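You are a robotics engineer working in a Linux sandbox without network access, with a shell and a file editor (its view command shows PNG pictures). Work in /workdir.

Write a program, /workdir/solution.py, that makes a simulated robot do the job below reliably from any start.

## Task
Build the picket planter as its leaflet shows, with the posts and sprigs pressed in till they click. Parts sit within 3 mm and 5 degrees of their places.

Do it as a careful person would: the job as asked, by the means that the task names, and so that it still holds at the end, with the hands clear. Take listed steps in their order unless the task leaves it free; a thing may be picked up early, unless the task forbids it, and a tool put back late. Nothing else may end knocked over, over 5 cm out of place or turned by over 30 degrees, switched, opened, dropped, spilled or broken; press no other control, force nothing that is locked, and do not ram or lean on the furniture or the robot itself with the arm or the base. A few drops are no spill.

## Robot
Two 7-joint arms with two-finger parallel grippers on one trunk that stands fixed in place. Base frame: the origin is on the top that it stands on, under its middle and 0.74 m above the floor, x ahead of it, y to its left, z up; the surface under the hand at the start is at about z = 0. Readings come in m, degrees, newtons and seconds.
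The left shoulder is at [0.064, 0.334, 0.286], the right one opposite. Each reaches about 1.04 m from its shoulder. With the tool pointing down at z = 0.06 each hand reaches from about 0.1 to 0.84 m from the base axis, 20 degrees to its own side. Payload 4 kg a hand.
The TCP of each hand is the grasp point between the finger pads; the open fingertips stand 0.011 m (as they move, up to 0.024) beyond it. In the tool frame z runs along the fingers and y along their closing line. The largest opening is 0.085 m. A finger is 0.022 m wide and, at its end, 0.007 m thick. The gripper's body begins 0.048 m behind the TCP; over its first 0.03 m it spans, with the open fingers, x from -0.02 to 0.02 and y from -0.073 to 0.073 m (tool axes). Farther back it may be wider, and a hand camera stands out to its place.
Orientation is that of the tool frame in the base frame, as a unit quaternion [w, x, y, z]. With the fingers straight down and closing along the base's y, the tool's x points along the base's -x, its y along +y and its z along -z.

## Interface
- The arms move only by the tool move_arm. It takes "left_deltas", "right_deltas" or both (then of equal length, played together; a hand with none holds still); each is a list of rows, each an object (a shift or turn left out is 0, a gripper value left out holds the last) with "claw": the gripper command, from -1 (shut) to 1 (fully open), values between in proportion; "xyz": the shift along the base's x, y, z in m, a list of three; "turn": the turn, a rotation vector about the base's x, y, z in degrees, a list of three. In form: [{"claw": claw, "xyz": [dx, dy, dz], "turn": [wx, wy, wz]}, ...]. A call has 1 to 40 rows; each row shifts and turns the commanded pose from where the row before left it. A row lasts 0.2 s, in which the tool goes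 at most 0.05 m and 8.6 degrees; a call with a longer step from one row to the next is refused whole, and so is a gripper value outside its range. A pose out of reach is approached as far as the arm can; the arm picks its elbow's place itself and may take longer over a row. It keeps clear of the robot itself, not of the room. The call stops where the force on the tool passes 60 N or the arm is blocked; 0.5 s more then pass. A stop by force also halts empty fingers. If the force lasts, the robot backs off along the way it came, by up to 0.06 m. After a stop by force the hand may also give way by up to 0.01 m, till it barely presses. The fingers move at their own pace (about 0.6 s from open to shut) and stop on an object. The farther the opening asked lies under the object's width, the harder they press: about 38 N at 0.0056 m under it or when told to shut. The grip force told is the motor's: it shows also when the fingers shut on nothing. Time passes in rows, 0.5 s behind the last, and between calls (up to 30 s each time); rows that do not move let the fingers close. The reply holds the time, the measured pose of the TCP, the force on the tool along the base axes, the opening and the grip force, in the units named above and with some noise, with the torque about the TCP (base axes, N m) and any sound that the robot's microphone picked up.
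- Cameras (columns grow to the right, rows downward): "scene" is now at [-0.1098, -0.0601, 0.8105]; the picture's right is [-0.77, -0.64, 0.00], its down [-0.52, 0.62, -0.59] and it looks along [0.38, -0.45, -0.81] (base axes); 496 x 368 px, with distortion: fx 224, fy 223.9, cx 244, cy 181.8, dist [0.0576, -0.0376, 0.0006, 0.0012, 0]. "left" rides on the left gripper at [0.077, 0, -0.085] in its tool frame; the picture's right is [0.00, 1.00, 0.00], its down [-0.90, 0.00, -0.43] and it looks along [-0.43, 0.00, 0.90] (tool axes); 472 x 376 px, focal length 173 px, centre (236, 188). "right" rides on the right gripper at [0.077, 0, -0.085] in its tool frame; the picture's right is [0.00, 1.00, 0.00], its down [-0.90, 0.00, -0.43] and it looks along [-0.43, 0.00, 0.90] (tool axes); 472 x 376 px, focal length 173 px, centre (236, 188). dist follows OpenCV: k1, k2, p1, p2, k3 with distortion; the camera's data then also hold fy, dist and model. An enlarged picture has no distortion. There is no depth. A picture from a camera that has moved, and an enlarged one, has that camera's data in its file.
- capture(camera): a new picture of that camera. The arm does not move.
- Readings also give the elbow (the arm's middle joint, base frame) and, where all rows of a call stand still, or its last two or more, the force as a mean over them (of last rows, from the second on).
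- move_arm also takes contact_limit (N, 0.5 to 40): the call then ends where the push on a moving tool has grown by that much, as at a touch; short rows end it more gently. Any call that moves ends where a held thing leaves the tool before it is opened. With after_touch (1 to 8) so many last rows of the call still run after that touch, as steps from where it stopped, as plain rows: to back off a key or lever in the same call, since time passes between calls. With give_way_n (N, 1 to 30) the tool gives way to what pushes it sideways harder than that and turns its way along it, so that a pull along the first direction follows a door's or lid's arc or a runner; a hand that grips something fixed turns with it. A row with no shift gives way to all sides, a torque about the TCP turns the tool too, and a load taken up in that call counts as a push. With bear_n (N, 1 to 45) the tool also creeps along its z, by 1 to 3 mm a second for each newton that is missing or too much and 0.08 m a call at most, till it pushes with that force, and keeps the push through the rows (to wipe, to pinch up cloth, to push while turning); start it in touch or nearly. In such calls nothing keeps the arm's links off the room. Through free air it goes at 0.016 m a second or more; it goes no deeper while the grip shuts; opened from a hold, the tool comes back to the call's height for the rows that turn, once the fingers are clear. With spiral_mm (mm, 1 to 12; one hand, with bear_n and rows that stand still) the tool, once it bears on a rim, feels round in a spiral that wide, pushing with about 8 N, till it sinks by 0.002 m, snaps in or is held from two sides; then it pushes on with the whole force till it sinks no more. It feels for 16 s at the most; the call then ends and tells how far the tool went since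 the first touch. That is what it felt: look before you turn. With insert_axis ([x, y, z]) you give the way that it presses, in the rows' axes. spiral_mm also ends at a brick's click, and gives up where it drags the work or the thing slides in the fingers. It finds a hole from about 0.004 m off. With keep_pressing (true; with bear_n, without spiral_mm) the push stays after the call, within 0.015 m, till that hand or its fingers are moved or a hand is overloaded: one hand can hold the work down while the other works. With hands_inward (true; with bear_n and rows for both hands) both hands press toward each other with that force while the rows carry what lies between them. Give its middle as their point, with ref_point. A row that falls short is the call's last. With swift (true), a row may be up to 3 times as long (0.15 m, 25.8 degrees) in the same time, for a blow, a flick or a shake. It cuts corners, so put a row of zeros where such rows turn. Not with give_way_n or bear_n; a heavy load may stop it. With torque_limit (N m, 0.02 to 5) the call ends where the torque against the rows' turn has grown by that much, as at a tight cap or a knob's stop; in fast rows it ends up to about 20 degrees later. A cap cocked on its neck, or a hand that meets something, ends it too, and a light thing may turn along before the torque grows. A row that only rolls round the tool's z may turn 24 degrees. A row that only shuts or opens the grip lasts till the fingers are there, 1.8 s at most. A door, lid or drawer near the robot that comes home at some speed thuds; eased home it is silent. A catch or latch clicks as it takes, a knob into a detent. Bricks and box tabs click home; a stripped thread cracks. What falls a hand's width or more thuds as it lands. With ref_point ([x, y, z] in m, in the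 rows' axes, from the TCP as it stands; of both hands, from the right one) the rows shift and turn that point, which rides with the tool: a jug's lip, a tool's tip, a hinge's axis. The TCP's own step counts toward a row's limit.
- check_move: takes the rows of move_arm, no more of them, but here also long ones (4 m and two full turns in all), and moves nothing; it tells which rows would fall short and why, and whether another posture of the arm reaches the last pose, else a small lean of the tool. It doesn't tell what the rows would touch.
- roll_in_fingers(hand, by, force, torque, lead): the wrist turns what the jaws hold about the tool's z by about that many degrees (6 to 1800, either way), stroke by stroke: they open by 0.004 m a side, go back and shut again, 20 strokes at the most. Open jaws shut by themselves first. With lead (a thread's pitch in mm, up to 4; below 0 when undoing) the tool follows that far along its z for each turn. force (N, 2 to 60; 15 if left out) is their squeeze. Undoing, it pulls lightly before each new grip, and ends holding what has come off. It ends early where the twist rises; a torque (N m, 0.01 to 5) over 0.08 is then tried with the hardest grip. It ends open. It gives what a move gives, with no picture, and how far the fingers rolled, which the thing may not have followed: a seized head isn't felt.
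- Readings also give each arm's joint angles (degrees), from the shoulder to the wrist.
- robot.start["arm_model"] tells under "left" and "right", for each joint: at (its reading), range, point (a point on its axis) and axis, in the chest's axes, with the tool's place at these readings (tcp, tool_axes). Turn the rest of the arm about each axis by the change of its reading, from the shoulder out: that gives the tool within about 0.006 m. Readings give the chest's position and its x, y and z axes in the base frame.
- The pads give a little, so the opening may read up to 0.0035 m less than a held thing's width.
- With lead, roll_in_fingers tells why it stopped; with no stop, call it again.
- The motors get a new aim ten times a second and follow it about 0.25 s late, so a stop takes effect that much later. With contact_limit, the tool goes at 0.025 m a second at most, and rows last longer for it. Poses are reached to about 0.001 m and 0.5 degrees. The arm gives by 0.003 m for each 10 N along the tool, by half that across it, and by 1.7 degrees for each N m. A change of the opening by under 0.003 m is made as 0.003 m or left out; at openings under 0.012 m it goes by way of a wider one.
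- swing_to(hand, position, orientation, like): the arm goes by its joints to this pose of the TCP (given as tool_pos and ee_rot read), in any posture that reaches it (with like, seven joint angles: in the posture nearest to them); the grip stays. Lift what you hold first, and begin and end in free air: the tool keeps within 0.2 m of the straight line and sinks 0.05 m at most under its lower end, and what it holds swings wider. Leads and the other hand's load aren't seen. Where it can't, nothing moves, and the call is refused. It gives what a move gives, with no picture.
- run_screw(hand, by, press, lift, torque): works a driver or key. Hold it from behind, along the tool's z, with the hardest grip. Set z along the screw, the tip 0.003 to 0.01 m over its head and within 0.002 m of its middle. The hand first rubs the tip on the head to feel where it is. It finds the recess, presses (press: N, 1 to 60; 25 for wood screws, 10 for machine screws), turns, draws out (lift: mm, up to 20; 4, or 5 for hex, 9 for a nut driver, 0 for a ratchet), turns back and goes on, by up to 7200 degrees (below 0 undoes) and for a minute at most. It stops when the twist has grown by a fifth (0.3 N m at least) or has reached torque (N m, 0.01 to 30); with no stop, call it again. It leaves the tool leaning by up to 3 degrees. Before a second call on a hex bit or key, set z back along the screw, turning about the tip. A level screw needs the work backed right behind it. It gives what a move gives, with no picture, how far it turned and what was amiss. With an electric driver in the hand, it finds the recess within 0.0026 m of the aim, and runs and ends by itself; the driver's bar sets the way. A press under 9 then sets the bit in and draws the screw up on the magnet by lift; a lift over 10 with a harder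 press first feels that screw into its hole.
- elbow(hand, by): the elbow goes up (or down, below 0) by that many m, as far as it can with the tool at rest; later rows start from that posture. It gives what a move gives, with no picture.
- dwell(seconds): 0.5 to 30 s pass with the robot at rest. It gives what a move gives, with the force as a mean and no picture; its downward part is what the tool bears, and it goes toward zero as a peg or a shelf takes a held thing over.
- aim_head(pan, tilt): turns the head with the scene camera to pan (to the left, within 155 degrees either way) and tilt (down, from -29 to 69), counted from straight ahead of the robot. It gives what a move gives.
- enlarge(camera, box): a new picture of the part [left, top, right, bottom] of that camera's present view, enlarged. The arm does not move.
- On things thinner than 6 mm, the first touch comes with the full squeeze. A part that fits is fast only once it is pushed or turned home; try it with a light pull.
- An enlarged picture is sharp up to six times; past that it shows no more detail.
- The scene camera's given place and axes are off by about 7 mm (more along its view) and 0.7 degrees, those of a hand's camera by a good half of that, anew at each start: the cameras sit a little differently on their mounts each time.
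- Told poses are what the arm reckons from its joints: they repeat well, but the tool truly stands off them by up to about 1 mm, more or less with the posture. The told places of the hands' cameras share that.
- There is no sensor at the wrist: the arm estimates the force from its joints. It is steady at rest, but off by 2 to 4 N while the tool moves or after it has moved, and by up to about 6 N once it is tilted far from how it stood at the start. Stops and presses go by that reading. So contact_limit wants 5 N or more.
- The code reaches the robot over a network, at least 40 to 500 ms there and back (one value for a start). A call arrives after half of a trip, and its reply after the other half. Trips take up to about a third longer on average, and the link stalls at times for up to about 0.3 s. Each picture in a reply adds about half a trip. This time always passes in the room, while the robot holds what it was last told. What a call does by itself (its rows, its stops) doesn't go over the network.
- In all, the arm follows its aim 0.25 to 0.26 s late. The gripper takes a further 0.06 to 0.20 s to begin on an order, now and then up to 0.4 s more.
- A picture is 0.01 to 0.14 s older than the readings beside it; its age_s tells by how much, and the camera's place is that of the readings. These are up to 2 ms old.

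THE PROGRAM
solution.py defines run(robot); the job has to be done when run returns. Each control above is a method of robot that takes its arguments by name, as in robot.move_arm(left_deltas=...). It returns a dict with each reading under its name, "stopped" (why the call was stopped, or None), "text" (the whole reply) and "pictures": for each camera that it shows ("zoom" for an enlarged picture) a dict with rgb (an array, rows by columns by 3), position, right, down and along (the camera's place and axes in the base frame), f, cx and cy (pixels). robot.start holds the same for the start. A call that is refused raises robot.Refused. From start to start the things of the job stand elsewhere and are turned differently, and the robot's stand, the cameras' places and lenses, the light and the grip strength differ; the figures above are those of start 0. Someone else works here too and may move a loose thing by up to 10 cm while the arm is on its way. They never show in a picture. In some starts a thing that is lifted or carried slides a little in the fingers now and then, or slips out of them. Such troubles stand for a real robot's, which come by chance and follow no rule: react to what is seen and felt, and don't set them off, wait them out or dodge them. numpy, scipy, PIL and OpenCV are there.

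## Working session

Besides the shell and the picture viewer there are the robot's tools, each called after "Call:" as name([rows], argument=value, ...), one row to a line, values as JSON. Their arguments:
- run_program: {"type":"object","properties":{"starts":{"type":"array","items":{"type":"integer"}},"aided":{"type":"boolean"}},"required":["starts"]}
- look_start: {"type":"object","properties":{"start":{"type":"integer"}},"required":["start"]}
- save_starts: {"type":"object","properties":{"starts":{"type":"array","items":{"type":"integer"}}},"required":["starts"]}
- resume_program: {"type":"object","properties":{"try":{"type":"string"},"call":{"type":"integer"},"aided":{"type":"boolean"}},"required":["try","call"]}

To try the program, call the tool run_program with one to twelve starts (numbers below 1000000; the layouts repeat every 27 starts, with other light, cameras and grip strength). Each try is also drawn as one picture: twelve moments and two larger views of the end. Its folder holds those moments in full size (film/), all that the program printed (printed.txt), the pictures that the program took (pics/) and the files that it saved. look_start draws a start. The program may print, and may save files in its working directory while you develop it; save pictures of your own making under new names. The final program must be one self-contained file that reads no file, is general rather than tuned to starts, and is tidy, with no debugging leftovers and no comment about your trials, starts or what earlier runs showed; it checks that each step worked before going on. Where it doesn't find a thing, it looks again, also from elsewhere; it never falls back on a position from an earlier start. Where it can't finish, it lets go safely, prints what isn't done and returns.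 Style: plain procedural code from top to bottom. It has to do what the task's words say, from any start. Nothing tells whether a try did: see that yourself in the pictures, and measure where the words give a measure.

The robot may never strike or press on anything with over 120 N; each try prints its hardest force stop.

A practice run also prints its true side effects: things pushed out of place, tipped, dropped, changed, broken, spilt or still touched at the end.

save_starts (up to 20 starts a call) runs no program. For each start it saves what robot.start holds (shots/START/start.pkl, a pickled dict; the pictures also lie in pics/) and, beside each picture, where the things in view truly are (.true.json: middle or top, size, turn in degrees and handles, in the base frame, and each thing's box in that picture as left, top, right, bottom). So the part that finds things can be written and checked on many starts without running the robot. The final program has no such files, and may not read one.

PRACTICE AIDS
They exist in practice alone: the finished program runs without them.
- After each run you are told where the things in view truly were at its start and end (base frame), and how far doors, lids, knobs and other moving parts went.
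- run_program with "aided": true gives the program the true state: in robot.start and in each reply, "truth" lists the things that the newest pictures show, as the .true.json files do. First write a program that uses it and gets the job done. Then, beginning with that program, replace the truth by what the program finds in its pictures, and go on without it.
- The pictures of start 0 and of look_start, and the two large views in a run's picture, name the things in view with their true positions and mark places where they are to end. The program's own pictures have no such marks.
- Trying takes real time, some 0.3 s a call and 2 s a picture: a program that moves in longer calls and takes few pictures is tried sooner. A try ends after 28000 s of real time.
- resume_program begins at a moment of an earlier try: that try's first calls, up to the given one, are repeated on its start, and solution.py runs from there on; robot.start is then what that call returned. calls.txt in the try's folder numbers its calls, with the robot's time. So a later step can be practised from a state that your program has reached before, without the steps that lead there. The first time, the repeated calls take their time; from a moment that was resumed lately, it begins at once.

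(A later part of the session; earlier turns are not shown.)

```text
  aim [ 230.6 -380.8    0. ] [89.7  0.   0. ] to go [ -0.3  -0.7 -29.7] [0.3 0.2 0. ]
   creep [-0.5 -0.2 -0.2] [-0.11  0.1  -0.02]
   creep [-0.3 -0.2 -0.2] [-0.11  0.22 -0.02]
   #578 move_arm t=1311 stopped=stopped in row 18 (right hand): touch snap
PICK #581 t=1314 real=2229 short Rl75/26 cost 2.3 give 0.000 [  33.4 -447.3   26.6] [ 127.3   86.8 -171.4]
  refit #587 short [  35.1 -447.    30.1] [ 126.    86.3 -172.3] 0.76 err [ 0.7 -0.8 -0. ] tilt 91/94
  refit #590 short [  34.3 -447.9   27.9] [ 133.3   88.1 -166.1] 0.77 err [ 1.3 -1.2  0.3] tilt 91/92
  one view 0.79
PASS #595 t=1348 real=2267 Lt-24/45
  grip #605 [-0.2  0.7  1.5] [-0.  -0.1  0.2] True share 0.63 op 0.0048 err [2.5 1.2 1.7] tilt 67/67
SET #610 t=1370 real=2303 14 Lt-24/45
   #613 swing_to REFUSED it found no way there; nothing moved [ 16.  43. -39.  44. -26.  76.  85.] [  61.   52.   -0.   33.  -21.   84. -118.]
  grip #619 [ 4.   0.2 -2.3] [ 0.  -1.  -0.6] True share 0.51 op 0.0231 err [ 0.4 -0.4  1.9] tilt 1/1
  aim [ 230.5 -380.8    0. ] [89.6  0.   0. ] to go [-18.4 -10.3 -97.4] [1.1 0.3 0. ]
  grip #623 [-1.3 -0.7  0.5] [-0.   0.7 -0.3] True share 0.49 op 0.0303 err [ 0.6 -1.3  1.4] tilt 1/1
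  aim [ 230.5 -381.1    0. ] [89.5  0.   0. ] to go [ -0.8   0.2 -29.9] [-0.3 -0.5 -0. ]
   creep [-0.4  0.5  0.4] [-0.01  0.18  0.09]
   creep [ 0.7 -0.3 -0.7] [-0.01  0.18  0.09]
   #627 move_arm t=1428 stopped=- snap
The planter is built.
TIMES robot {'swing_to': 883, 'enlarge': 57, 'move_arm': 828} own {'make_view': 8, 'find_way': 19, 'rate_postures': 96, 'outlooks': 15, 'close_up': 65, 'climb': 14, 'find_edges': 6, 'fit_shape': 450, 'fit_part': 104, 'first_survey': 213, 'place_options': 39, 'choose_pick': 106, 'refit': 22, 'fit_share': 2, 'pick_up': 524, 'next_step': 2238, 'fit_held': 28, 'sight_part': 321, 'creep': 114, 'set_in': 1305, 'feel_for_hole': 44, 'is_seated': 14, 'plan_pass': 2, 'pass_over': 250, 'lay_down': 28}
TRUE base err [ 0.5 -1.1 -0. ] tilt 0/0 ['err [ 1.  -0.7 -0. ] tilt 0/0', 'err [ 1.1 -0.7 -0. ] tilt 0/0', 'err [ 1.1 -0.6 -0. ] tilt 0/0', 'err [ 1.  -0.6 -0. ] tilt 0/0', 'err [ 0.5 -0.6 -0.5] tilt 0/0', 'err [-0.  -0.1 -0.5] tilt 0/0', 'err [ 0.5 -0.7 -0.5] tilt 0/0', 'err [ 1.1 -1.1 -0.5] tilt 0/0', 'err [ 0.5 -1.1  0.5] tilt 0/0', 'err [ 1.  -1.1  0.5] tilt 0/0', 'err [ 1.1 -1.1  0.5] tilt 0/0', 'err [ 1.  -0.8  0.5] tilt 0/0', 'err [ 0.6 -0.8  0.5] tilt 0/0', 'err [ 1.1 -0.5  0.5] tilt 0/0', 'err [ 0.5 -0.5  0.5] tilt 0/0']
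END built 15 calls 637 t 1445

start 45: the program ran to its end; ended at 2201 s after 866 calls; force stops 0; side effects: none; picture: runs/029_start45/film.png
truly, at the start (base frame, m): planter base middle [0.245, -0.365, 0.026], turned -90.0 degrees; fence panel middle [0.307, -0.161, 0.053], turned -87.0 degrees; fence panel middle [0.357, -0.159, 0.053], turned -87.0 degrees; fence panel middle [0.407, -0.156, 0.053], turned -87.0 degrees; fence panel middle [0.457, -0.153, 0.053], turned -87.0 degrees; corner post middle [0.249, -0.102, 0.058], turned -87.0 degrees; corner post middle [0.251, -0.144, 0.058], turned -87.0 degrees; corner post middle [0.253, -0.186, 0.058], turned -87.0 degrees; corner post middle [0.256, -0.228, 0.058], turned -87.0 degrees; tall mandarin sprig middle [0.454, -0.41, 0.017], turned -102.0 degrees; blossom sprig middle [0.207, -0.663, 0.018], turned 90.0 degrees; blossom sprig middle [0.085, -0.523, 0.027], turned -138.0 degrees; short mandarin sprig middle [0.447, -0.517, 0.025], turned -143.0 degrees; short mandarin sprig middle [0.23, -0.595, 0.086], turned 90.0 degrees; short mandarin sprig middle [0.398, -0.663, 0.025], turned 62.0 degrees; short mandarin sprig middle [0.31, -0.642, 0.029], turned 30.0 degrees
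truly, at the end (base frame, m): planter base middle [0.236, -0.402, 0.026], turned -72.0 degrees; fence panel middle [0.214, -0.333, 0.068], turned 18.0 degrees; fence panel middle [0.305, -0.381, 0.068], turned 108.0 degrees; fence panel middle [0.257, -0.47, 0.068], turned -162.0 degrees; fence panel middle [0.167, -0.424, 0.068], turned -73.0 degrees; corner post middle [0.326, -0.448, 0.057], turned -162.0 degrees; corner post middle [0.283, -0.311, 0.057], turned -163.0 degrees; corner post middle [0.146, -0.355, 0.057], turned -162.0 degrees; corner post middle [0.189, -0.492, 0.057], turned -72.0 degrees; tall mandarin sprig middle [0.236, -0.402, 0.129], turned 7.0 degrees; blossom sprig middle [0.252, -0.453, 0.113], turned 11.0 degrees; blossom sprig middle [0.22, -0.35, 0.113], turned 69.0 degrees; short mandarin sprig middle [0.289, -0.413, 0.11], turned -43.0 degrees; short mandarin sprig middle [0.2, -0.441, 0.11], turned -159.0 degrees; short mandarin sprig middle [0.183, -0.39, 0.11], turned -115.0 degrees; short mandarin sprig middle [0.272, -0.362, 0.11], turned -133.0 degrees
6] [-0.  -0.1 -0. ]
   creep [ 0.   0.1 -0. ] [0.01 0.08 0.  ]
   creep [-0.2  0.2  0.1] [0.01 0.08 0.  ]
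   #796 move_arm t=2029 stopped=stopped in row 18 (right hand): touch 
   #799 move_arm t=2033 stopped=- snap
PICK #802 t=2036 real=3362 short Rt-120/45 cost 2.6 give 0.000 [ 275.2 -572.9   36.2] [113.1  84.9 175.7]
  refit #807 short [ 273.7 -572.7   36.9] [113.5  84.3 176. ] 0.76 err [ 1.2 -0.9 -0. ] tilt 96/96
  refit #811 short [ 273.9 -572.7   37.4] [113.7  84.  176.4] 0.69 err [ 1.3 -0.9  0.1] tilt 96/96
  one view 0.62
PASS #816 t=2068 real=3395 Ll-90/26
  grip #824 [-1.5  5.7 -1.8] [0.  0.9 1.7] True share 0.55 op 0.0279 err [-1.3  1.7  0.2] tilt 147/146
PASS #829 t=2099 real=3443 Rt-12/45
  grip #835 [-1.2 -0.7 -1.7] [0.  0.8 0.1] True share 0.75 op 0.0045 err [2.3 0.  1.3] tilt 61/61
SET #840 t=2124 real=3482 14 Rt-12/45
  grip #848 [2.1 0.4 1.3] [-0.  -0.7  0.1] True share 0.63 op 0.0228 err [ 0.8 -0.2  2.6] tilt 0/1
  aim [ 236.6 -401.5    0. ] [107.7   0.    0. ] to go [ -13.   -13.7 -101. ] [-0.5 -0.8  0. ]
  grip #852 [-0. -0.  0.] [ 0.  0. -0.] False share 0.39 op 0.0300 err [1.1 1.7 1.7] tilt 1/0
  aim [ 236.4 -401.3    0. ] [107.7   0.    0. ] to go [ -0.1   0.1 -29.2] [-0.1  0.2 -0. ]
   creep [ 0.1 -0.2  0.7] [-0.32  0.28  0.15]
   creep [ 0.1 -0.4 -0.4] [ 0.04 -0.09 -0.  ]
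   #855 move_arm t=2179 stopped=stopped in row 17 (right hand): touch snap
The planter is built.
TIMES robot {'swing_to': 1648, 'enlarge': 127, 'move_arm': 1039} own {'make_view': 6, 'find_way': 17, 'rate_postures': 94, 'outlooks': 20, 'close_up': 133, 'climb': 13, 'find_edges': 6, 'fit_shape': 548, 'fit_part': 139, 'first_survey': 157, 'place_options': 40, 'choose_pick': 98, 'refit': 26, 'fit_share': 2, 'pick_up': 550, 'next_step': 2361, 'fit_held': 38, 'sight_part': 339, 'creep': 192, 'set_in': 1204, 'feel_for_hole': 6, 'is_seated': 10, 'plan_pass': 3, 'pass_over': 430, 'take_stock': 151, 'recover': 578, 'lay_down': 74}
TRUE base err [ 0.4  0.7 -0. ] tilt 0/0 ['err [ 0.9  0.  -0. ] tilt 0/0', 'err [ 0.   0.2 -0. ] tilt 0/0', 'err [-0.1  0.4 -0. ] tilt 0/0', 'err [ 0.7  0.2 -0. ] tilt 0/0', 'err [ 0.8  0.8 -0.5] tilt 0/0', 'err [ 1.3  0.1 -0.5] tilt 0/0', 'err [-0.   1.6 -0.5] tilt 0/0', 'err [ 0.5  0.3 -0.5] tilt 0/0', 'err [0.4 0.7 0.5] tilt 0/0', 'err [-0.1  0.1  0.5] tilt 0/0', 'err [0.8 0.3 0.5] tilt 0/0', 'err [ 0.  -0.3  0.5] tilt 0/0', 'err [0.6 0.2 0.5] tilt 0/0', 'err [0.1 0.2 0.5] tilt 0/0', 'err [0.7 0.6 0.5] tilt 0/0']
END built 15 calls 866 t 2201

start 47: the program ran to its end; ended at 1611 s after 669 calls; force stops 0; side effects: none; picture: runs/029_start47/film.png
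truly, at the start (base frame, m): planter base middle [0.318, -0.104, 0.026], turned 0.0 degrees; fence panel middle [0.265, 0.075, 0.053], turned -90.0 degrees; fence panel middle [0.315, 0.075, 0.053], turned -90.0 degrees; fence panel middle [0.365, 0.075, 0.053], turned -90.0 degrees; fence panel middle [0.415, 0.075, 0.053], turned -90.0 degrees; corner post middle [0.21, 0.138, 0.058], turned -90.0 degrees; corner post middle [0.21, 0.096, 0.058], turned -90.0 degrees; corner post middle [0.21, 0.054, 0.058], turned -90.0 degrees; corner post middle [0.21, 0.012, 0.058], turned -90.0 degrees; tall mandarin sprig middle [0.331, -0.276, 0.105], turned 105.0 degrees; blossom sprig middle [0.401, -0.404, 0.02], turned -48.0 degrees; blossom sprig middle [0.12, -0.2, 0.018], turned -51.0 degrees; short mandarin sprig middle [0.467, -0.249, 0.025], turned 58.0 degrees; short mandarin sprig middle [0.283, -0.384, 0.053], turned 148.0 degrees; short mandarin sprig middle [0.493, -0.387, 0.025], turned -164.0 degrees; short mandarin sprig middle [0.468, -0.131, 0.025], turned 111.0 degrees
truly, at the end (base frame, m): planter base middle [0.317, -0.104, 0.026], turned -1.0 degrees; fence panel middle [0.316, -0.177, 0.068], turned -1.0 degrees; fence panel middle [0.389, -0.106, 0.068], turned -91.0 degrees; fence panel middle [0.244, -0.103, 0.068], turned 89.0 degrees; fence panel middle [0.318, -0.032, 0.068], turned -1.0 degrees; corner post middle [0.246, -0.031, 0.057], turned 89.0 degrees; corner post middle [0.388, -0.177, 0.057], turned 89.0 degrees; corner post middle [0.39, -0.033, 0.057], turned 88.0 degrees; corner post middle [0.244, -0.175, 0.057], turned 88.0 degrees; tall mandarin sprig middle [0.317, -0.104, 0.129], turned 164.0 degrees; blossom sprig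 middle [0.371, -0.105, 0.113], turned -65.0 degrees; blossom sprig middle [0.263, -0.103, 0.113], turned 125.0 degrees; short mandarin sprig middle [0.29, -0.057, 0.11], turned 128.0 degrees; short mandarin sprig middle [0.343, -0.151, 0.11], turned -135.0 degrees; short mandarin sprig middle [0.289, -0.15, 0.11], turned -67.0 degrees; short mandarin sprig middle [0.344, -0.058, 0.11], turned 35.0 degrees
  creep [-0.1  0.4 -0. ] [0.25 0.13 0.01]
   creep [-0.   0.1 -0. ] [ 0.33  0.05 -0.02]
   #603 move_arm t=1444 stopped=stopped in row 17 (right hand): touch 
   #606 move_arm t=1447 stopped=- snap
PICK #609 t=1450 real=2327 short Rl75/26 cost 1.7 give 0.000 [ 240.5 -447.5   72.8] [-124.2   80.5  178.9]
  refit #613 short [ 237.5 -444.7   70. ] [-124.2   81.5 -178.8] 0.73 err [-0.1  3.5  5.3] tilt 91/98
  refit #616 short [ 240.5 -449.6   56.9] [-126.4   87.6  176.4] 0.79 err [0.6 1.2 0.6] tilt 91/92
  one view 0.80
PASS #621 t=1485 real=2381 Lt0/45
   #623 swing_to REFUSED it found no way there; nothing moved [  28.    3.   -6.  137. -106.  -26.  -76.] [ 15.   9.  -2. 128.  54. -30. -62.]
  grip #632 [-1.  -0.7  1.4] [-0.   2.  -0.7] True share 0.58 op 0.0044 err [-1.2  2.2  1.7] tilt 55/55
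SET #637 t=1528 real=2442 14 Lt0/45
  grip #648 [3.2 1.9 0.1] [-0.  -0.7  0.6] True share 0.55 op 0.0224 err [-2.  -0.5  2.4] tilt 0/1
  aim [ 315.4 -103.8    0. ] [-1.1  0.   0. ] to go [ -8.6  16.3 -99.9] [ 0.1 -0.8 -0. ]
  grip #652 [-0.2 -0.6 -0.4] [-0.   0.2 -0.2] True share 0.50 op 0.0296 err [-2.   0.5  1.7] tilt 0/0
  aim [ 315.4 -103.8    0. ] [-1.1  0.   0. ] to go [ -0.3  -0.3 -28.2] [-0.2  0.1  0. ]
   creep [0.2 0.2 1.1] [ 0.19 -0.08 -0.  ]
   creep [-0.2 -0.2 -0.2] [-0.32 -0.04 -0.  ]
   #655 move_arm t=1590 stopped=stopped in row 18 (left hand): touch 
   #660 move_arm t=1595 stopped=- snap
The planter is built.
TIMES robot {'swing_to': 1049, 'enlarge': 60, 'move_arm': 794} own {'make_view': 4, 'find_way': 33, 'rate_postures': 114, 'outlooks': 10, 'close_up': 64, 'climb': 8, 'find_edges': 5, 'fit_shape': 442, 'fit_part': 98, 'first_survey': 183, 'place_options': 42, 'choose_pick': 116, 'refit': 31, 'fit_share': 3, 'pick_up': 611, 'next_step': 2403, 'lay_down': 19, 'fit_held': 31, 'sight_part': 323, 'creep': 117, 'feel_for_hole': 24, 'set_in': 1444, 'is_seated': 13, 'plan_pass': 2, 'pass_over': 188}
TRUE base err [-1.6  0.2  0. ] tilt 0/0 ['err [-1.9  0.6 -0. ] tilt 0/0', 'err [-2.  -0.2 -0. ] tilt 0/0', 'err [-1.2 -0.2 -0. ] tilt 0/0', 'err [-1.1  0.6 -0. ] tilt 0/0', 'err [-1.2  0.2 -0.5] tilt 0/0', 'err [-0.5  0.6 -0.5] tilt 0/0', 'err [-2.   1.2 -0.5] tilt 0/0', 'err [-1.6  0.8 -0.5] tilt 0/0', 'err [-1.6  0.2  0.5] tilt 0/0', 'err [-1.6  0.2  0.5] tilt 0/0', 'err [-1.5  0.3  0.5] tilt 0/0', 'err [-0.7  0.5  0.5] tilt 0/0', 'err [-0.6  0.5  0.5] tilt 0/0', 'err [-1.5 -0.   0.5] tilt 0/0', 'err [-1.5 -0.1  0.5] tilt 0/0']
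END built 15 calls 669 t 1611
```

```bash
cd /workdir && cp -r parts parts_029 && python3 rep.py 'runs/029*' x
```

```text
runs/029_start29 off | #34 post Rt-20/27 SET0 t6 ! sp | #62 post Rt-20/27 SET1 t14 ! | #95 post Rt-30/27 SET2 t14 ! | #125 post Rt-20/27 SET3 t14 ! | #158 panel Rt-10/20 SET4 t8 | #188 panel Rt0/20 SET5 t9 | #218 panel Rt0/20 SET6 t9 | #247 panel Rt-20/20 SET7 t8 | #276 tall Rl90/26 [the tall is not where it was.] #285 | #297 tall Rt-48/45 SET8 ! | #329 blossom Rt-48/43 SET9 ! | #361 blossom Rt-84/43 >Ll-90/26 r >Rt0/43 SET10 ! | #421 short Rt-48/45 SET11 t17 ! | #462 short Rt-48/45 SET12 t18 ! | #505 short Rt-120/45 >Ll-90/26 >Rt0/45 r SET13 ! | #578 short Rl105/26 >Lt-48/45 SET14 ! | The planter is built. | END built 15 calls 628 t 1479
runs/029_start32 THUD | #32 post Rt-20/27 SET0 off t14 ! | #64 post Rt-30/27 SET1 ! | #93 post Rt-30/27 SET2 t13 ! | #124 post Rt-30/27 SET3 t14 ! | #158 panel Rt-20/20 SET4 t8 | #188 panel Rt0/20 SET5 t9 | #221 panel Rt-10/20 SET6 t9 | #252 panel Rt-20/20 SET7 t9 | #282 tall Rt-48/45 [the tall is not where it was.] #293 | #306 tall Rt-36/45 SET8 ! | #333 blossom Rt-36/43 SET9 ! | #364 blossom Rt120/37 >Ll-90/26 >Rt0/43 r SET10 ! | #423 short Rt96/45 >Ll-90/26 >Rt0/45 r SET11 ! | #489 short Rt-36/45 SET12 r off t18 PRESS#557 off t28 ! | #572 short Rt-120/45 >Ll-90/26 >Rt0/45 SET13 ! | #628 short Rl90/26 >Ll-90/26 >Rt-12/45 SET14 ! | The planter is built. | END built 15 calls 689 t 1580
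runs/029_start35 off | #32 post Rt-20/27 SET0 t7 sp ! | #64 post Rt0/27 SET1 t14 ! | #97 post Lt-10/27 SET2 t9 sp ! | #133 post Rt-20/27 SET3 t14 ! | #164 panel Rt-20/20 SET4 t9 | #194 panel Rt-10/20 SET5 t8 | #222 panel Rt0/20 SET6 t8 | #252 panel Rt0/20 SET7 off t9 | #284 tall Rt0/45 SET8 ! | #311 blossom Rt-36/43 SET9 ! | #340 blossom Rt-96/43 >Ll-90/26 >Rt0/43 SET10 t18 ! | #398 short Rt0/45 SET11 ! | #427 short Rt-24/45 off >Ll-90/26 >Rt-12/45 r SET12 ! | #501 short Rt-108/45 >Ll-90/26 r r off off >Rt0/45 r SET13 ! | #568 short Rt72/45 >Ll-90/26 >Rt-12/45 r SET14 ! | The planter is built. | END built 15 calls 631 t 1496
runs/029_start36 
  #31 post Rt0/27 SET0 t13 ! | #76 post Rt0/27 SET1 off off off off t14 ! | #133 post Rt-10/27 SET2 ! | #168 post Lt-10/27 SET3 t7 sp ! | #204 panel Lt0/20 SET4 t9 | #247 panel Rt-10/20 off SET5 t9 | #286 panel Rt0/20 SET6 t9 | #321 panel Rt0/20 off SET7 t9 | #356 tall Lt-48/45 SET8 t18 ! | #393 blossom Rl-105/26 >Lt0/43 SET9 ! | #437 blossom Rl75/14 >Lt0/43 SET10 ! | #494 short Lt-12/45 SET11 t18 ! | #534 short Lt-36/45 SET12 ! | #571 short Rl-90/26 >Lt0/45 SET13 t18 ! | #617 short Rt-120/45 >Ll-90/26 >Rt-12/45 r SET14 ! | The planter is built. | END built 15 calls 682 t 1938
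runs/029_start37 off | #34 post Rt-10/27 SET0 t7 sp ! | #67 post Rt-10/27 SET1 t6 ! sp | #95 post Rt-20/27 SET2 ! | #123 post Rt-10/27 SET3 t6 sp ! | #156 panel Rt-20/20 SET4 t8 | #186 panel Rt0/20 SET5 t8 | #215 panel Rt0/20 SET6 t9 | #244 panel Rt-10/20 SET7 t8 | #274 tall Rt-120/45 >Lt-36/45 SET8 ! | #320 blossom Rt-24/43 SET9 ! | #355 blossom Rt-120/43 >Ll-90/26 >Rt0/43 SET10 t18 ! | #418 short Rt-96/45 >Ll-90/26 >Rt0/45 SET11 t17 ! | #476 short Rt96/45 >Ll-90/26 >Rt-12/45 SET12 ! | #536 short Rt108/45 >Ll-90/26 >Rt0/45 SET13 t4 t18 ! | #599 short Rl-105/26 >Lt-36/45 SET14 ! | The planter is built. | END built 15 calls 657 t 1590
runs/029_start38 
  #31 post Rt-10/27 SET0 t14 ! | #64 post Rt-10/27 SET1 t8 ! sp | #94 post Rt-20/27 SET2 t14 ! | #125 post Lt-10/27 SET3 t13 ! | #156 panel Rt-10/20 SET4 t8 | #187 panel Rt-20/20 SET5 t9 | #217 panel Rt0/20 SET6 t8 | #246 panel Rt-10/20 SET7 t9 | #276 tall Rl-75/26 >Lt-36/45 SET8 r ! | #322 blossom Rt108/43 >Ll-90/26 >Rt0/43 r SET9 t18 ! | #388 blossom Rt120/43 >Ll-90/26 >Rt0/43 SET10 t18 ! | #455 short Rt-48/45 SET11 t18 ! | #489 short Rl-105/26 off >Lt-36/45 r r SET12 ! | #546 short Rl-105/26 LAY#561 t12 | #566 short Rt-36/45 SET13 ! | #599 short Rl-135/26 LAY#617 | #628 short Ll75/26 >Rt-12/45 r SET14 t17 ! | The planter is built. | END built 15 calls 686 t 1844
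runs/029_start39 
  #30 post Rt-10/27 SET0 t14 ! | #60 post Rt-10/27 SET1 t13 ! | #91 post Rt-20/27 SET2 t14 ! | #121 post Rt-10/27 SET3 r t6 sp ! | #153 panel Rt0/20 SET4 t9 | #183 panel Rt0/20 SET5 t8 | #213 panel Rt0/20 SET6 t8 | #243 panel Rt-10/20 SET7 t8 | #275 tall Rt-120/45 >Ll-90/26 >Rt0/45 SET8 r ! | #338 blossom Rl90/26 [the blossom is not where it was.] #347 off | #360 blossom Rt84/43 >Ll-90/26 >Rt-12/43 SET10 t18 ! | #419 blossom Rl90/26 >Lt-36/43 SET9 r ! | #467 short Rt0/45 SET11 t18 ! | #497 short Rt-36/45 SET12 ! | #529 short Rt-120/45 >Ll-90/26 >Rt0/45 SET13 t17 ! | #596 short Rl90/26 >Ll-90/26 >Rt-12/45 SET14 ! | The planter is built. | END built 15 calls 663 t 1692
runs/029_start41 
  #34 post Rt0/27 SET0 t8 sp ! | #70 post Lt0/27 SET1 t14 ! | #99 post Lt-10/27 SET2 t14 ! | #127 post Rt-10/27 SET3 t14 ! | #162 panel Rt0/20 SET4 t9 | #189 panel Rt0/20 SET5 t8 | #218 panel Lt0/20 SET6 t8 | #244 panel Lt0/20 SET7 t5 t8 | #291 tall Rl-105/26 off >Lt-12/45 SET8 t19 ! | #352 blossom Rl-75/26 >Lt-12/43 SET9 ! | #395 blossom Ll75/26 [the blossom is not where it was.] #403 | #418 blossom Rt-24/43 SET10 ! | #444 short Ll90/26 >Rt0/45 SET11 ! | #506 short Rl-90/26 {#525 move_arm t=1266 stopped=stopped in row 3 (right hand): the held thing left the tool} [the part has left the fingers.] #526 | #538 short Rt-24/45 SET13 ! | #575 short Rl-90/26 >Lt0/45 SET12 ! | #620 short Rl-90/26 >Lt-12/45 SET14 r ! | The planter is built. | END built 15 calls 697 t 1723
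runs/029_start42 
  #30 post Rt-20/27 SET0 t7 ! sp | #58 post Rt-20/27 SET1 t14 ! | #92 post Rt-20/27 SET2 t6 sp ! | #126 post Rt-20/27 SET3 t14 ! | #157 panel Rt0/20 SET4 t9 | #187 panel Rt0/20 SET5 t8 | #217 panel Rt-10/20 SET6 t9 | #249 panel Rt-20/20 SET7 t6 | #279 tall Rl-90/26 >Lt-48/45 SET8 r ! | #330 blossom Rt-24/43 SET9 r ! | #365 blossom Rl90/26 LAY#379 | #385 blossom Rt-108/43 >Ll-90/26 >Rt0/43 r SET10 ! | #442 short Rt-36/45 SET11 t18 ! | #478 short Rt-36/45 SET12 ! | #513 short Rt-36/45 SET13 ! | #549 short Rt-48/45 SET14 off THUD [the part has left the fingers.] #567 | #580 short Rt-36/45 SET14 ! | The planter is built. | END built 15 calls 615 t 1446
runs/029_start44 
  #30 post Rt-10/27 SET0 t14 ! | #63 post Lt-10/27 SET1 t8 sp ! | #100 post Lt-30/27 SET2 t8 ! sp | #131 post Rt-30/27 SET3 t14 ! | #166 panel Rt-30/20 SET4 t8 | #196 panel Rt-10/20 SET5 t8 | #225 panel Rt-10/20 SET6 t9 | #255 panel Lt0/20 SET7 | #284 tall Rt-36/45 SET8 r r r ! | #332 blossom Rl-105/26 >Lt-24/43 SET9 ! | #380 short Rl90/26 LAY#396 t12 | #402 blossom Rl-90/14 >Ll-90/26 r >Rt0/43 SET10 ! | #463 short Ll-75/26 >Rt-12/45 SET11 t17 ! | #507 short Rt-48/45 SET12 ! | #542 short Ll120/26 >Rt-12/45 SET13 ! | #581 short Rl75/26 >Lt-24/45 SET14 r ! | The planter is built. | END built 15 calls 637 t 1445
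runs/029_start45 
  #31 post Rt-10/27 SET0 t14 ! | #63 post Rt-10/27 SET1 off t13 ! | #94 post Lt-20/27 SET2 t9 ! sp | #120 post Rt-20/27 SET3 ! | #147 panel Rt-30/20 SET4 t9 | #177 panel Rt-10/20 SET5 t8 | #207 panel Rt0/20 SET6 t9 | #237 panel Lt0/20 SET7 | #266 tall Rl90/26 >Lt-36/45 SET8 r ! | #309 blossom Rl105/26 >Lt-24/43 SET9 ! | #355 blossom Rl-105/26 >Lt-24/43 SET10 r [the blossom is not as it was in the fingers.] #397 r r r SET10 r r [the blossom can't be set in as it is held.] #440 r r >Rl-90/26 [the blossom is not as it was in the fingers.] #469 >Rl-90/26 [the blossom is not as it was in the fingers.] #491 LAY#508 t2 THUD | #522 blossom Rt-36/43 [the blossom is not where it was.] #532 | #546 blossom Ll-75/26 >Rt-12/43 SET10 ! | #591 short Rt-12/45 SET11 t5 t5 t5 [the right hand did not get through: out of reach.] #641 r r r SET12 ! | #689 short Rt-108/45 >Ll-90/26 >Rt-12/45 SET11 ! | #747 short Rt-108/45 >Ll-90/26 >Rt0/45 SET13 t18 ! | #802 short Rt-120/45 >Ll-90/26 >Rt-12/45 SET14 ! | The planter is built. | END built 15 calls 866 t 2201
runs/029_start47 
  #32 short Rl90/26 LAY#44 | #49 post Lt-10/27 SET0 t8 ! sp | #85 post Rt0/27 off SET1 t7 sp ! | #127 post Rt0/27 SET2 t8 sp ! | #162 post Rt-10/27 SET3 t14 ! | #202 panel Lt0/20 SET4 t8 | #243 panel Lt0/20 SET5 t8 | #282 panel Rt0/20 SET6 t7 | #310 panel Rt0/20 SET7 t8 | #338 tall Rt-12/45 SET8 ! | #370 blossom Rl-105/26 >Lt0/43 SET9 t18 ! | #424 blossom Ll90/26 >Rt0/43 SET10 ! | #478 short Lt-48/45 SET11 ! | #509 short Rl75/26 >Lt-12/45 SET12 r r r ! | #569 short Rl75/26 SET13 off t17 ! | #609 short Rl75/26 >Lt0/45 r SET14 t18 ! | The planter is built. | END built 15 calls 669 t 1611
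```

```bash
cd /workdir && grep -n -E "STOCK|Trouble|RECOVER|SET|PICK|LAY|aim" runs/029_start45/printed.txt | cut -c1-200 | head -90
```

```text
2:STOCK #31 t=62 real=157 base [ 245.7 -364.9    0. ] [89.8  0.   0. ] rack [ 356.9 -159.4    0. ] [3.5 0.  0. ] holder [ 265.3 -561.3    0. ] [0.2 0.  0. ] edge -0.734 missing []
10:PICK #31 t=62 real=174 post Rt-10/27 cost 0.3 give 0.000 [ 248.2 -103.     6. ] [3.5 0.  0. ]
13:SET #42 t=110 real=219 0 Rt-10/27
15:  aim [ 245.1 -364.6    0. ] [89.8  0.   0. ] to go [ -1.2   0.9 -59.7] [-0.3  0.4 -0.2]
17:  aim [ 245.  -364.7    0. ] [89.7  0.   0. ] to go [ -0.3  -0.3 -23.3] [-0. -0.  0.]
22:PICK #63 t=146 real=276 post Rt-10/27 cost 0.3 give 0.000 [ 250.8 -144.9    6. ] [3.5 0.  0. ]
25:SET #74 t=171 real=300 1 Rt-10/27
28:  aim [ 245.3 -364.9    0. ] [89.8  0.   0. ] to go [ -0.1   0.3 -59.6] [-0.4 -0.   0.1]
30:  aim [ 245.3 -364.7    0. ] [90.  0.  0.] to go [ -0.5  -0.  -22.7] [ 0.1 -0.  -0.2]
35:PICK #94 t=203 real=352 post Lt-20/27 cost 0.9 give 0.000 [ 253.4 -186.8    6. ] [3.5 0.  0. ]
38:SET #104 t=222 real=370 2 Lt-20/27
40:  aim [ 245.2 -364.2    0. ] [89.9  0.   0. ] to go [-28.   -8.8 -59.8] [-0.2  0.7 -0.1]
42:  aim [ 245.2 -364.7    0. ] [89.8  0.   0. ] to go [ -0.1  -0.  -22.9] [-0.   0.3 -0.2]
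49:PICK #120 t=251 real=413 post Rt-20/27 cost 0.8 give 0.000 [ 256.  -228.7    6. ] [3.5 0.  0. ]
52:SET #131 t=274 real=434 3 Rt-20/27
54:  aim [ 245.2 -364.1    0. ] [90.1  0.   0. ] to go [  0.7   0.8 -60.7] [-0.2  0.4 -0. ]
56:  aim [ 246.5 -364.1    0. ] [89.8  0.   0. ] to go [  0.1  -0.2 -22.7] [ 0.1 -0.  -0.5]
60:PICK #147 t=305 real=484 panel Rt-30/20 cost 1.9 give 0.000 [ 456.7 -153.2    4. ] [93.5  0.   0. ]
63:SET #159 t=334 real=509 4 Rt-30/20
65:  aim [ 245.1 -364.     0. ] [90.  0.  0.] to go [ -31.3    8.7 -108.2] [ 0.2 -0.1  0. ]
67:  aim [ 245.7 -363.8    0. ] [90.2  0.   0. ] to go [ -0.1   0.2 -92.5] [-0.2 -0.1  0.2]
72:PICK #177 t=368 real=568 panel Rt-10/20 cost 0.6 give 0.000 [ 406.8 -156.3    4. ] [93.5  0.   0. ]
75:SET #189 t=397 real=596 5 Rt-10/20
77:  aim [ 245.1 -364.     0. ] [89.8  0.   0. ] to go [  -1.9   -0.1 -107.3] [-0.4  0.1 -0.4]
79:  aim [ 245.1 -364.     0. ] [89.8  0.   0. ] to go [ -0.1  -0.  -92.9] [ 0.2 -0.1 -0. ]
84:PICK #207 t=432 real=660 panel Rt0/20 cost 0.5 give 0.000 [ 356.9 -159.4    4. ] [93.5  0.   0. ]
87:SET #219 t=465 real=693 6 Rt0/20
89:  aim [ 245. -364.    0.] [89.9  0.   0. ] to go [  -1.2   -0.1 -106.8] [ 0.1 -0.1  0.2]
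91:  aim [ 245. -364.    0.] [89.9  0.   0. ] to go [ -0.3   0.4 -93. ] [ 0.  -0.2  0.2]
96:PICK #237 t=509 real=763 panel Lt0/20 cost 0.4 give 0.000 [ 307.  -162.4    4. ] [93.5  0.   0. ]
99:SET #248 t=536 real=786 7 Lt0/20
101:  aim [ 246.  -364.2    0. ] [90.  0.  0.] to go [   1.4    0.1 -107.7] [0.1 0.2 0.3]
103:  aim [ 246.2 -364.2    0. ] [90.1  0.   0. ] to go [ -0.5  -0.1 -93. ] [0.  0.3 0.4]
107:PICK #266 t=574 real=863 tall Rl90/26 cost 1.8 give 0.000 [ 540.9 -453.5    3.5] [153.9  82.    0.4]
113:SET #289 t=632 real=939 8 Lt-36/45
116:  aim [ 245.4 -364.1    0. ] [89.7  0.   0. ] to go [   0.1    0.3 -101.2] [ 0.4 -0.2 -0. ]
118:  aim [ 245.6 -364.1    0. ] [89.7  0.   0. ] to go [  0.3   0.3 -29.1] [0.2 0.2 0. ]
122:PICK #309 t=685 real=1035 blossom Rl105/26 cost 1.7 give 0.000 [ 140.8 -584.6   30.3] [-133.3   67.2   94.1]
128:SET #334 t=764 real=1149 9 Lt-24/43
130:  aim [ 244.8 -363.2    0. ] [89.8  0.   0. ] to go [  -1.6  -18.6 -100. ] [ 0.2 -0.2  0. ]
132:  aim [ 245.3 -363.7    0. ] [89.9  0.   0. ] to go [  1.   -0.7 -29.2] [0.6 0.1 0. ]
136:PICK #355 t=832 real=1290 blossom Rl-105/26 cost 3.7 give 0.000 [ 126.8 -657.5    4.5] [66.6 63.  68.6]
142:SET #385 t=915 real=1410 10 Lt-24/43
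145:  aim [ 245.7 -364.2    0. ] [89.6  0.   0. ] to go [ -0.1  18.5 -99.8] [-0.   0.1  0. ]
146:Trouble: the blossom is not as it was in the fingers.
147:RECOVER #397 t=940 real=1460 left [0.2414, -0.4332, 0.3037] op 0.0123 gf 31 F [-0.2, -1.0, -2.4] M [-0.05, -0.07, 0.0] right [0.0337, -0.4474, 0.2841] op 0.0228 gf 0 F [0.5, -0.1, -0.3] M [-0.04, 
151:STOCK #424 t=997 real=1584 base [ 244.6 -364.2    0. ] [89.9  0.   0. ] rack [ 357.2 -157.2    0. ] [3.7 0.  0. ] holder [ 265.5 -559.7    0. ] [0.2 0.  0. ] edge -0.734 missing []
156:SET #424 t=997 real=1584 10 Lt-24/43
160:  aim [ 245.7 -363.9    0. ] [89.6  0.   0. ] to go [  -1.3   25.1 -107.7] [ 2.1 11.5 -0.4]
161:Trouble: the blossom can't be set in as it is held.
162:RECOVER #440 t=1053 real=1686 left [0.2406, -0.4341, 0.3043] op 0.0141 gf 32 F [-0.2, -1.3, -1.2] M [0.03, -0.2, 0.1] right [0.0957, -0.4938, 0.24] op 0.0228 gf 0 F [-2.4, -0.2, -1.6] M [-0.12, -0
165:STOCK #462 t=1104 real=1792 base [ 246.4 -364.8    0. ] [89.4  0.   0. ] rack [ 358.7 -158.6    0. ] [3.6 0.  0. ] holder [ 265.6 -560.7    0. ] [0.1 0.  0. ] edge -0.734 missing []
172:Trouble: the blossom is not as it was in the fingers.
173:RECOVER #469 t=1133 real=1836 left [0.3095, -0.1953, 0.272] op 0.0141 gf 32 F [-2.3, 1.9, -4.1] M [-0.62, -0.45, 0.02] right [0.3858, -0.3211, 0.2798] op 0.0261 gf 0 F [-0.2, -0.4, -1.3] M [0.24, 
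174:STOCK #484 t=1174 real=1929 base [ 245.5 -364.3    0. ] [89.7  0.   0. ] rack [ 358. -158.    0.] [3.7 0.  0. ] holder [ 266.  -559.7    0. ] [0.3 0.  0. ] edge -0.734 missing []
181:Trouble: the blossom is not as it was in the fingers.
182:RECOVER #491 t=1204 real=1975 left [0.3996, -0.1934, 0.2576] op 0.0141 gf 32 F [-2.4, 0.6, -3.0] M [-0.26, -0.46, 0.13] right [0.4907, -0.3122, 0.2731] op 0.0261 gf 0 F [0.5, -2.4, -1.2] M [0.23, 
183:STOCK #508 t=1250 real=2066 base [ 245.8 -364.6    0. ] [89.7  0.   0. ] rack [ 358.9 -157.1    0. ] [3.8 0.  0. ] holder [ 264.7 -560.4    0. ] [-0.2  0.   0. ] edge -0.734 missing []
188:LAY #508 t=1250 real=2066 left
191:PICK #522 t=1305 real=2162 blossom Rt-36/43 cost 1.7 give 0.000 [ 152.6 -229.   114.5] [ 61.7  75.4 -84.7]
193:Trouble: the blossom is not where it was.
194:RECOVER #532 t=1336 real=2190 left [0.3215, 0.3286, 0.664] op 0.0399 gf 0 F [-2.8, -0.9, -1.5] M [-0.06, -0.52, 0.13] right [0.0944, -0.1858, 0.2587] op 0.0261 gf 0 F [1.0, -1.4, -0.1] M [0.26, 0.
195:STOCK #546 t=1364 real=2235 base [ 246.2 -364.9    0. ] [89.7  0.   0. ] rack [ 359.4 -158.     0. ] [3.8 0.  0. ] holder [ 266.2 -560.7    0. ] [0.1 0.  0. ] edge -0.734 missing []
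201:PICK #546 t=1364 real=2240 blossom Ll-75/26 cost 2.5 give 0.000 [ 154.3 -224.6    2.3] [-152.4   65.    68.1]
207:SET #573 t=1458 real=2358 10 Rt-12/43
209:  aim [ 245.6 -364.4    0. ] [89.7  0.   0. ] to go [   0.5   20.  -100.3] [-0.4  0.5  0. ]
211:  aim [ 245.5 -364.5    0. ] [89.8  0.   0. ] to go [ -0.5  -0.4 -30.1] [ 0.4 -0.6  0. ]
215:PICK #591 t=1508 real=2465 short Rt-12/45 cost 0.9 give 0.000 [ 231.2 -595.7    7. ] [0. 0. 0.]
218:SET #601 t=1533 real=2490 11 Rt-12/45
220:  aim [ 245.8 -363.7    0. ] [89.8  0.   0. ] to go [ 16.6  -8.7 -99.1] [-0.2  0.2 -0. ]
222:  aim [ 245.5 -364.3    0. ] [90.  0.  0.] to go [ -3.2  -0.8 -30. ] [  2.1 -11.3   0.5]
227:  aim [ 245.6 -364.     0. ] [89.9  0.   0. ] to go [ -2.1   0.3 -30.8] [ -0.6 -10.5   0.5]
232:  aim [ 245.6 -364.     0. ] [89.8  0.   0. ] to go [ -0.   -0.  -29.7] [0.1 0.3 0. ]
237:  aim [ 245.6 -364.2    0. ] [89.8  0.   0. ] to go [ -2.5   1.6 -29.9] [ 0.9 -5.8  0.1]
241:  aim [ 245.6 -364.2    0. ] [89.8  0.   0. ] to go [ -1.4   0.1 -30.3] [-0.6 -4.5  0.1]
243:Trouble: the right hand did not get through: out of reach.
244:RECOVER #641 t=1622 real=2698 left [0.1561, -0.1761, 0.2231] op 0.0228 gf 0 F [0.4, -1.4, -4.2] M [-0.4, -0.01, -0.06] right [0.1951, -0.335, 0.2215] op 0.0225 gf 32 F [-0.9, -1.3, -0.4] M [0.08, 
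248:STOCK #672 t=1679 real=2816 base [ 237.1 -402.1    0. ] [107.8   0.    0. ] rack [ 360.  -157.5    0. ] [3.8 0.  0. ] holder [ 266.4 -564.1    0. ] [2. 0. 0.] edge -0.734 missing []
252:SET #672 t=1679 real=2817 12 Rt-12/45
254:  aim [ 236.7 -400.8    0. ] [107.7   0.    0. ] to go [  12.7   14.5 -100. ] [ 3.6 -3.3  0.1]
256:  aim [ 236.7 -400.8    0. ] [107.7   0.    0. ] to go [  0.3  -1.1 -29.6] [ 0.8 -0.1  0. ]
260:PICK #689 t=1747 real=2938 short Rt-108/45 cost 3.0 give 0.000 [ 327.9 -629.9   24.8] [ 8.3 86.3 32.1]
268:SET #724 t=1831 real=3044 11 Rt-12/45
270:  aim [ 236.8 -401.     0. ] [107.5   0.    0. ] to go [  16.8   -5.1 -100.6] [-0.1 -0.7 -0. ]
272:  aim [ 237.2 -400.7    0. ] [107.7   0.    0. ] to go [ -0.3  -0.4 -29.5] [ 0.4 -0.5  0. ]
276:PICK #747 t=1895 real=3154 short Rt-108/45 cost 2.5 give 0.000 [ 501.  -576.6   28.1] [-48.6  87.1 179.9]
284:SET #782 t=1982 real=3264 13 Rt0/45
286:  aim [ 236.5 -401.8    0. ] [107.7   0.    0. ] to go [ -20.9    4.6 -101.8] [-0.  -0.7 -0. ]
288:  aim [ 236.7 -401.8    0. ] [107.7   0.    0. ] to go [ -0.2   0.1 -29.6] [-0.  -0.1 -0. ]
293:PICK #802 t=2036 real=3362 short Rt-120/45 cost 2.6 give 0.000 [ 275.2 -572.9   36.2] [113.1  84.9 175.7]
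```

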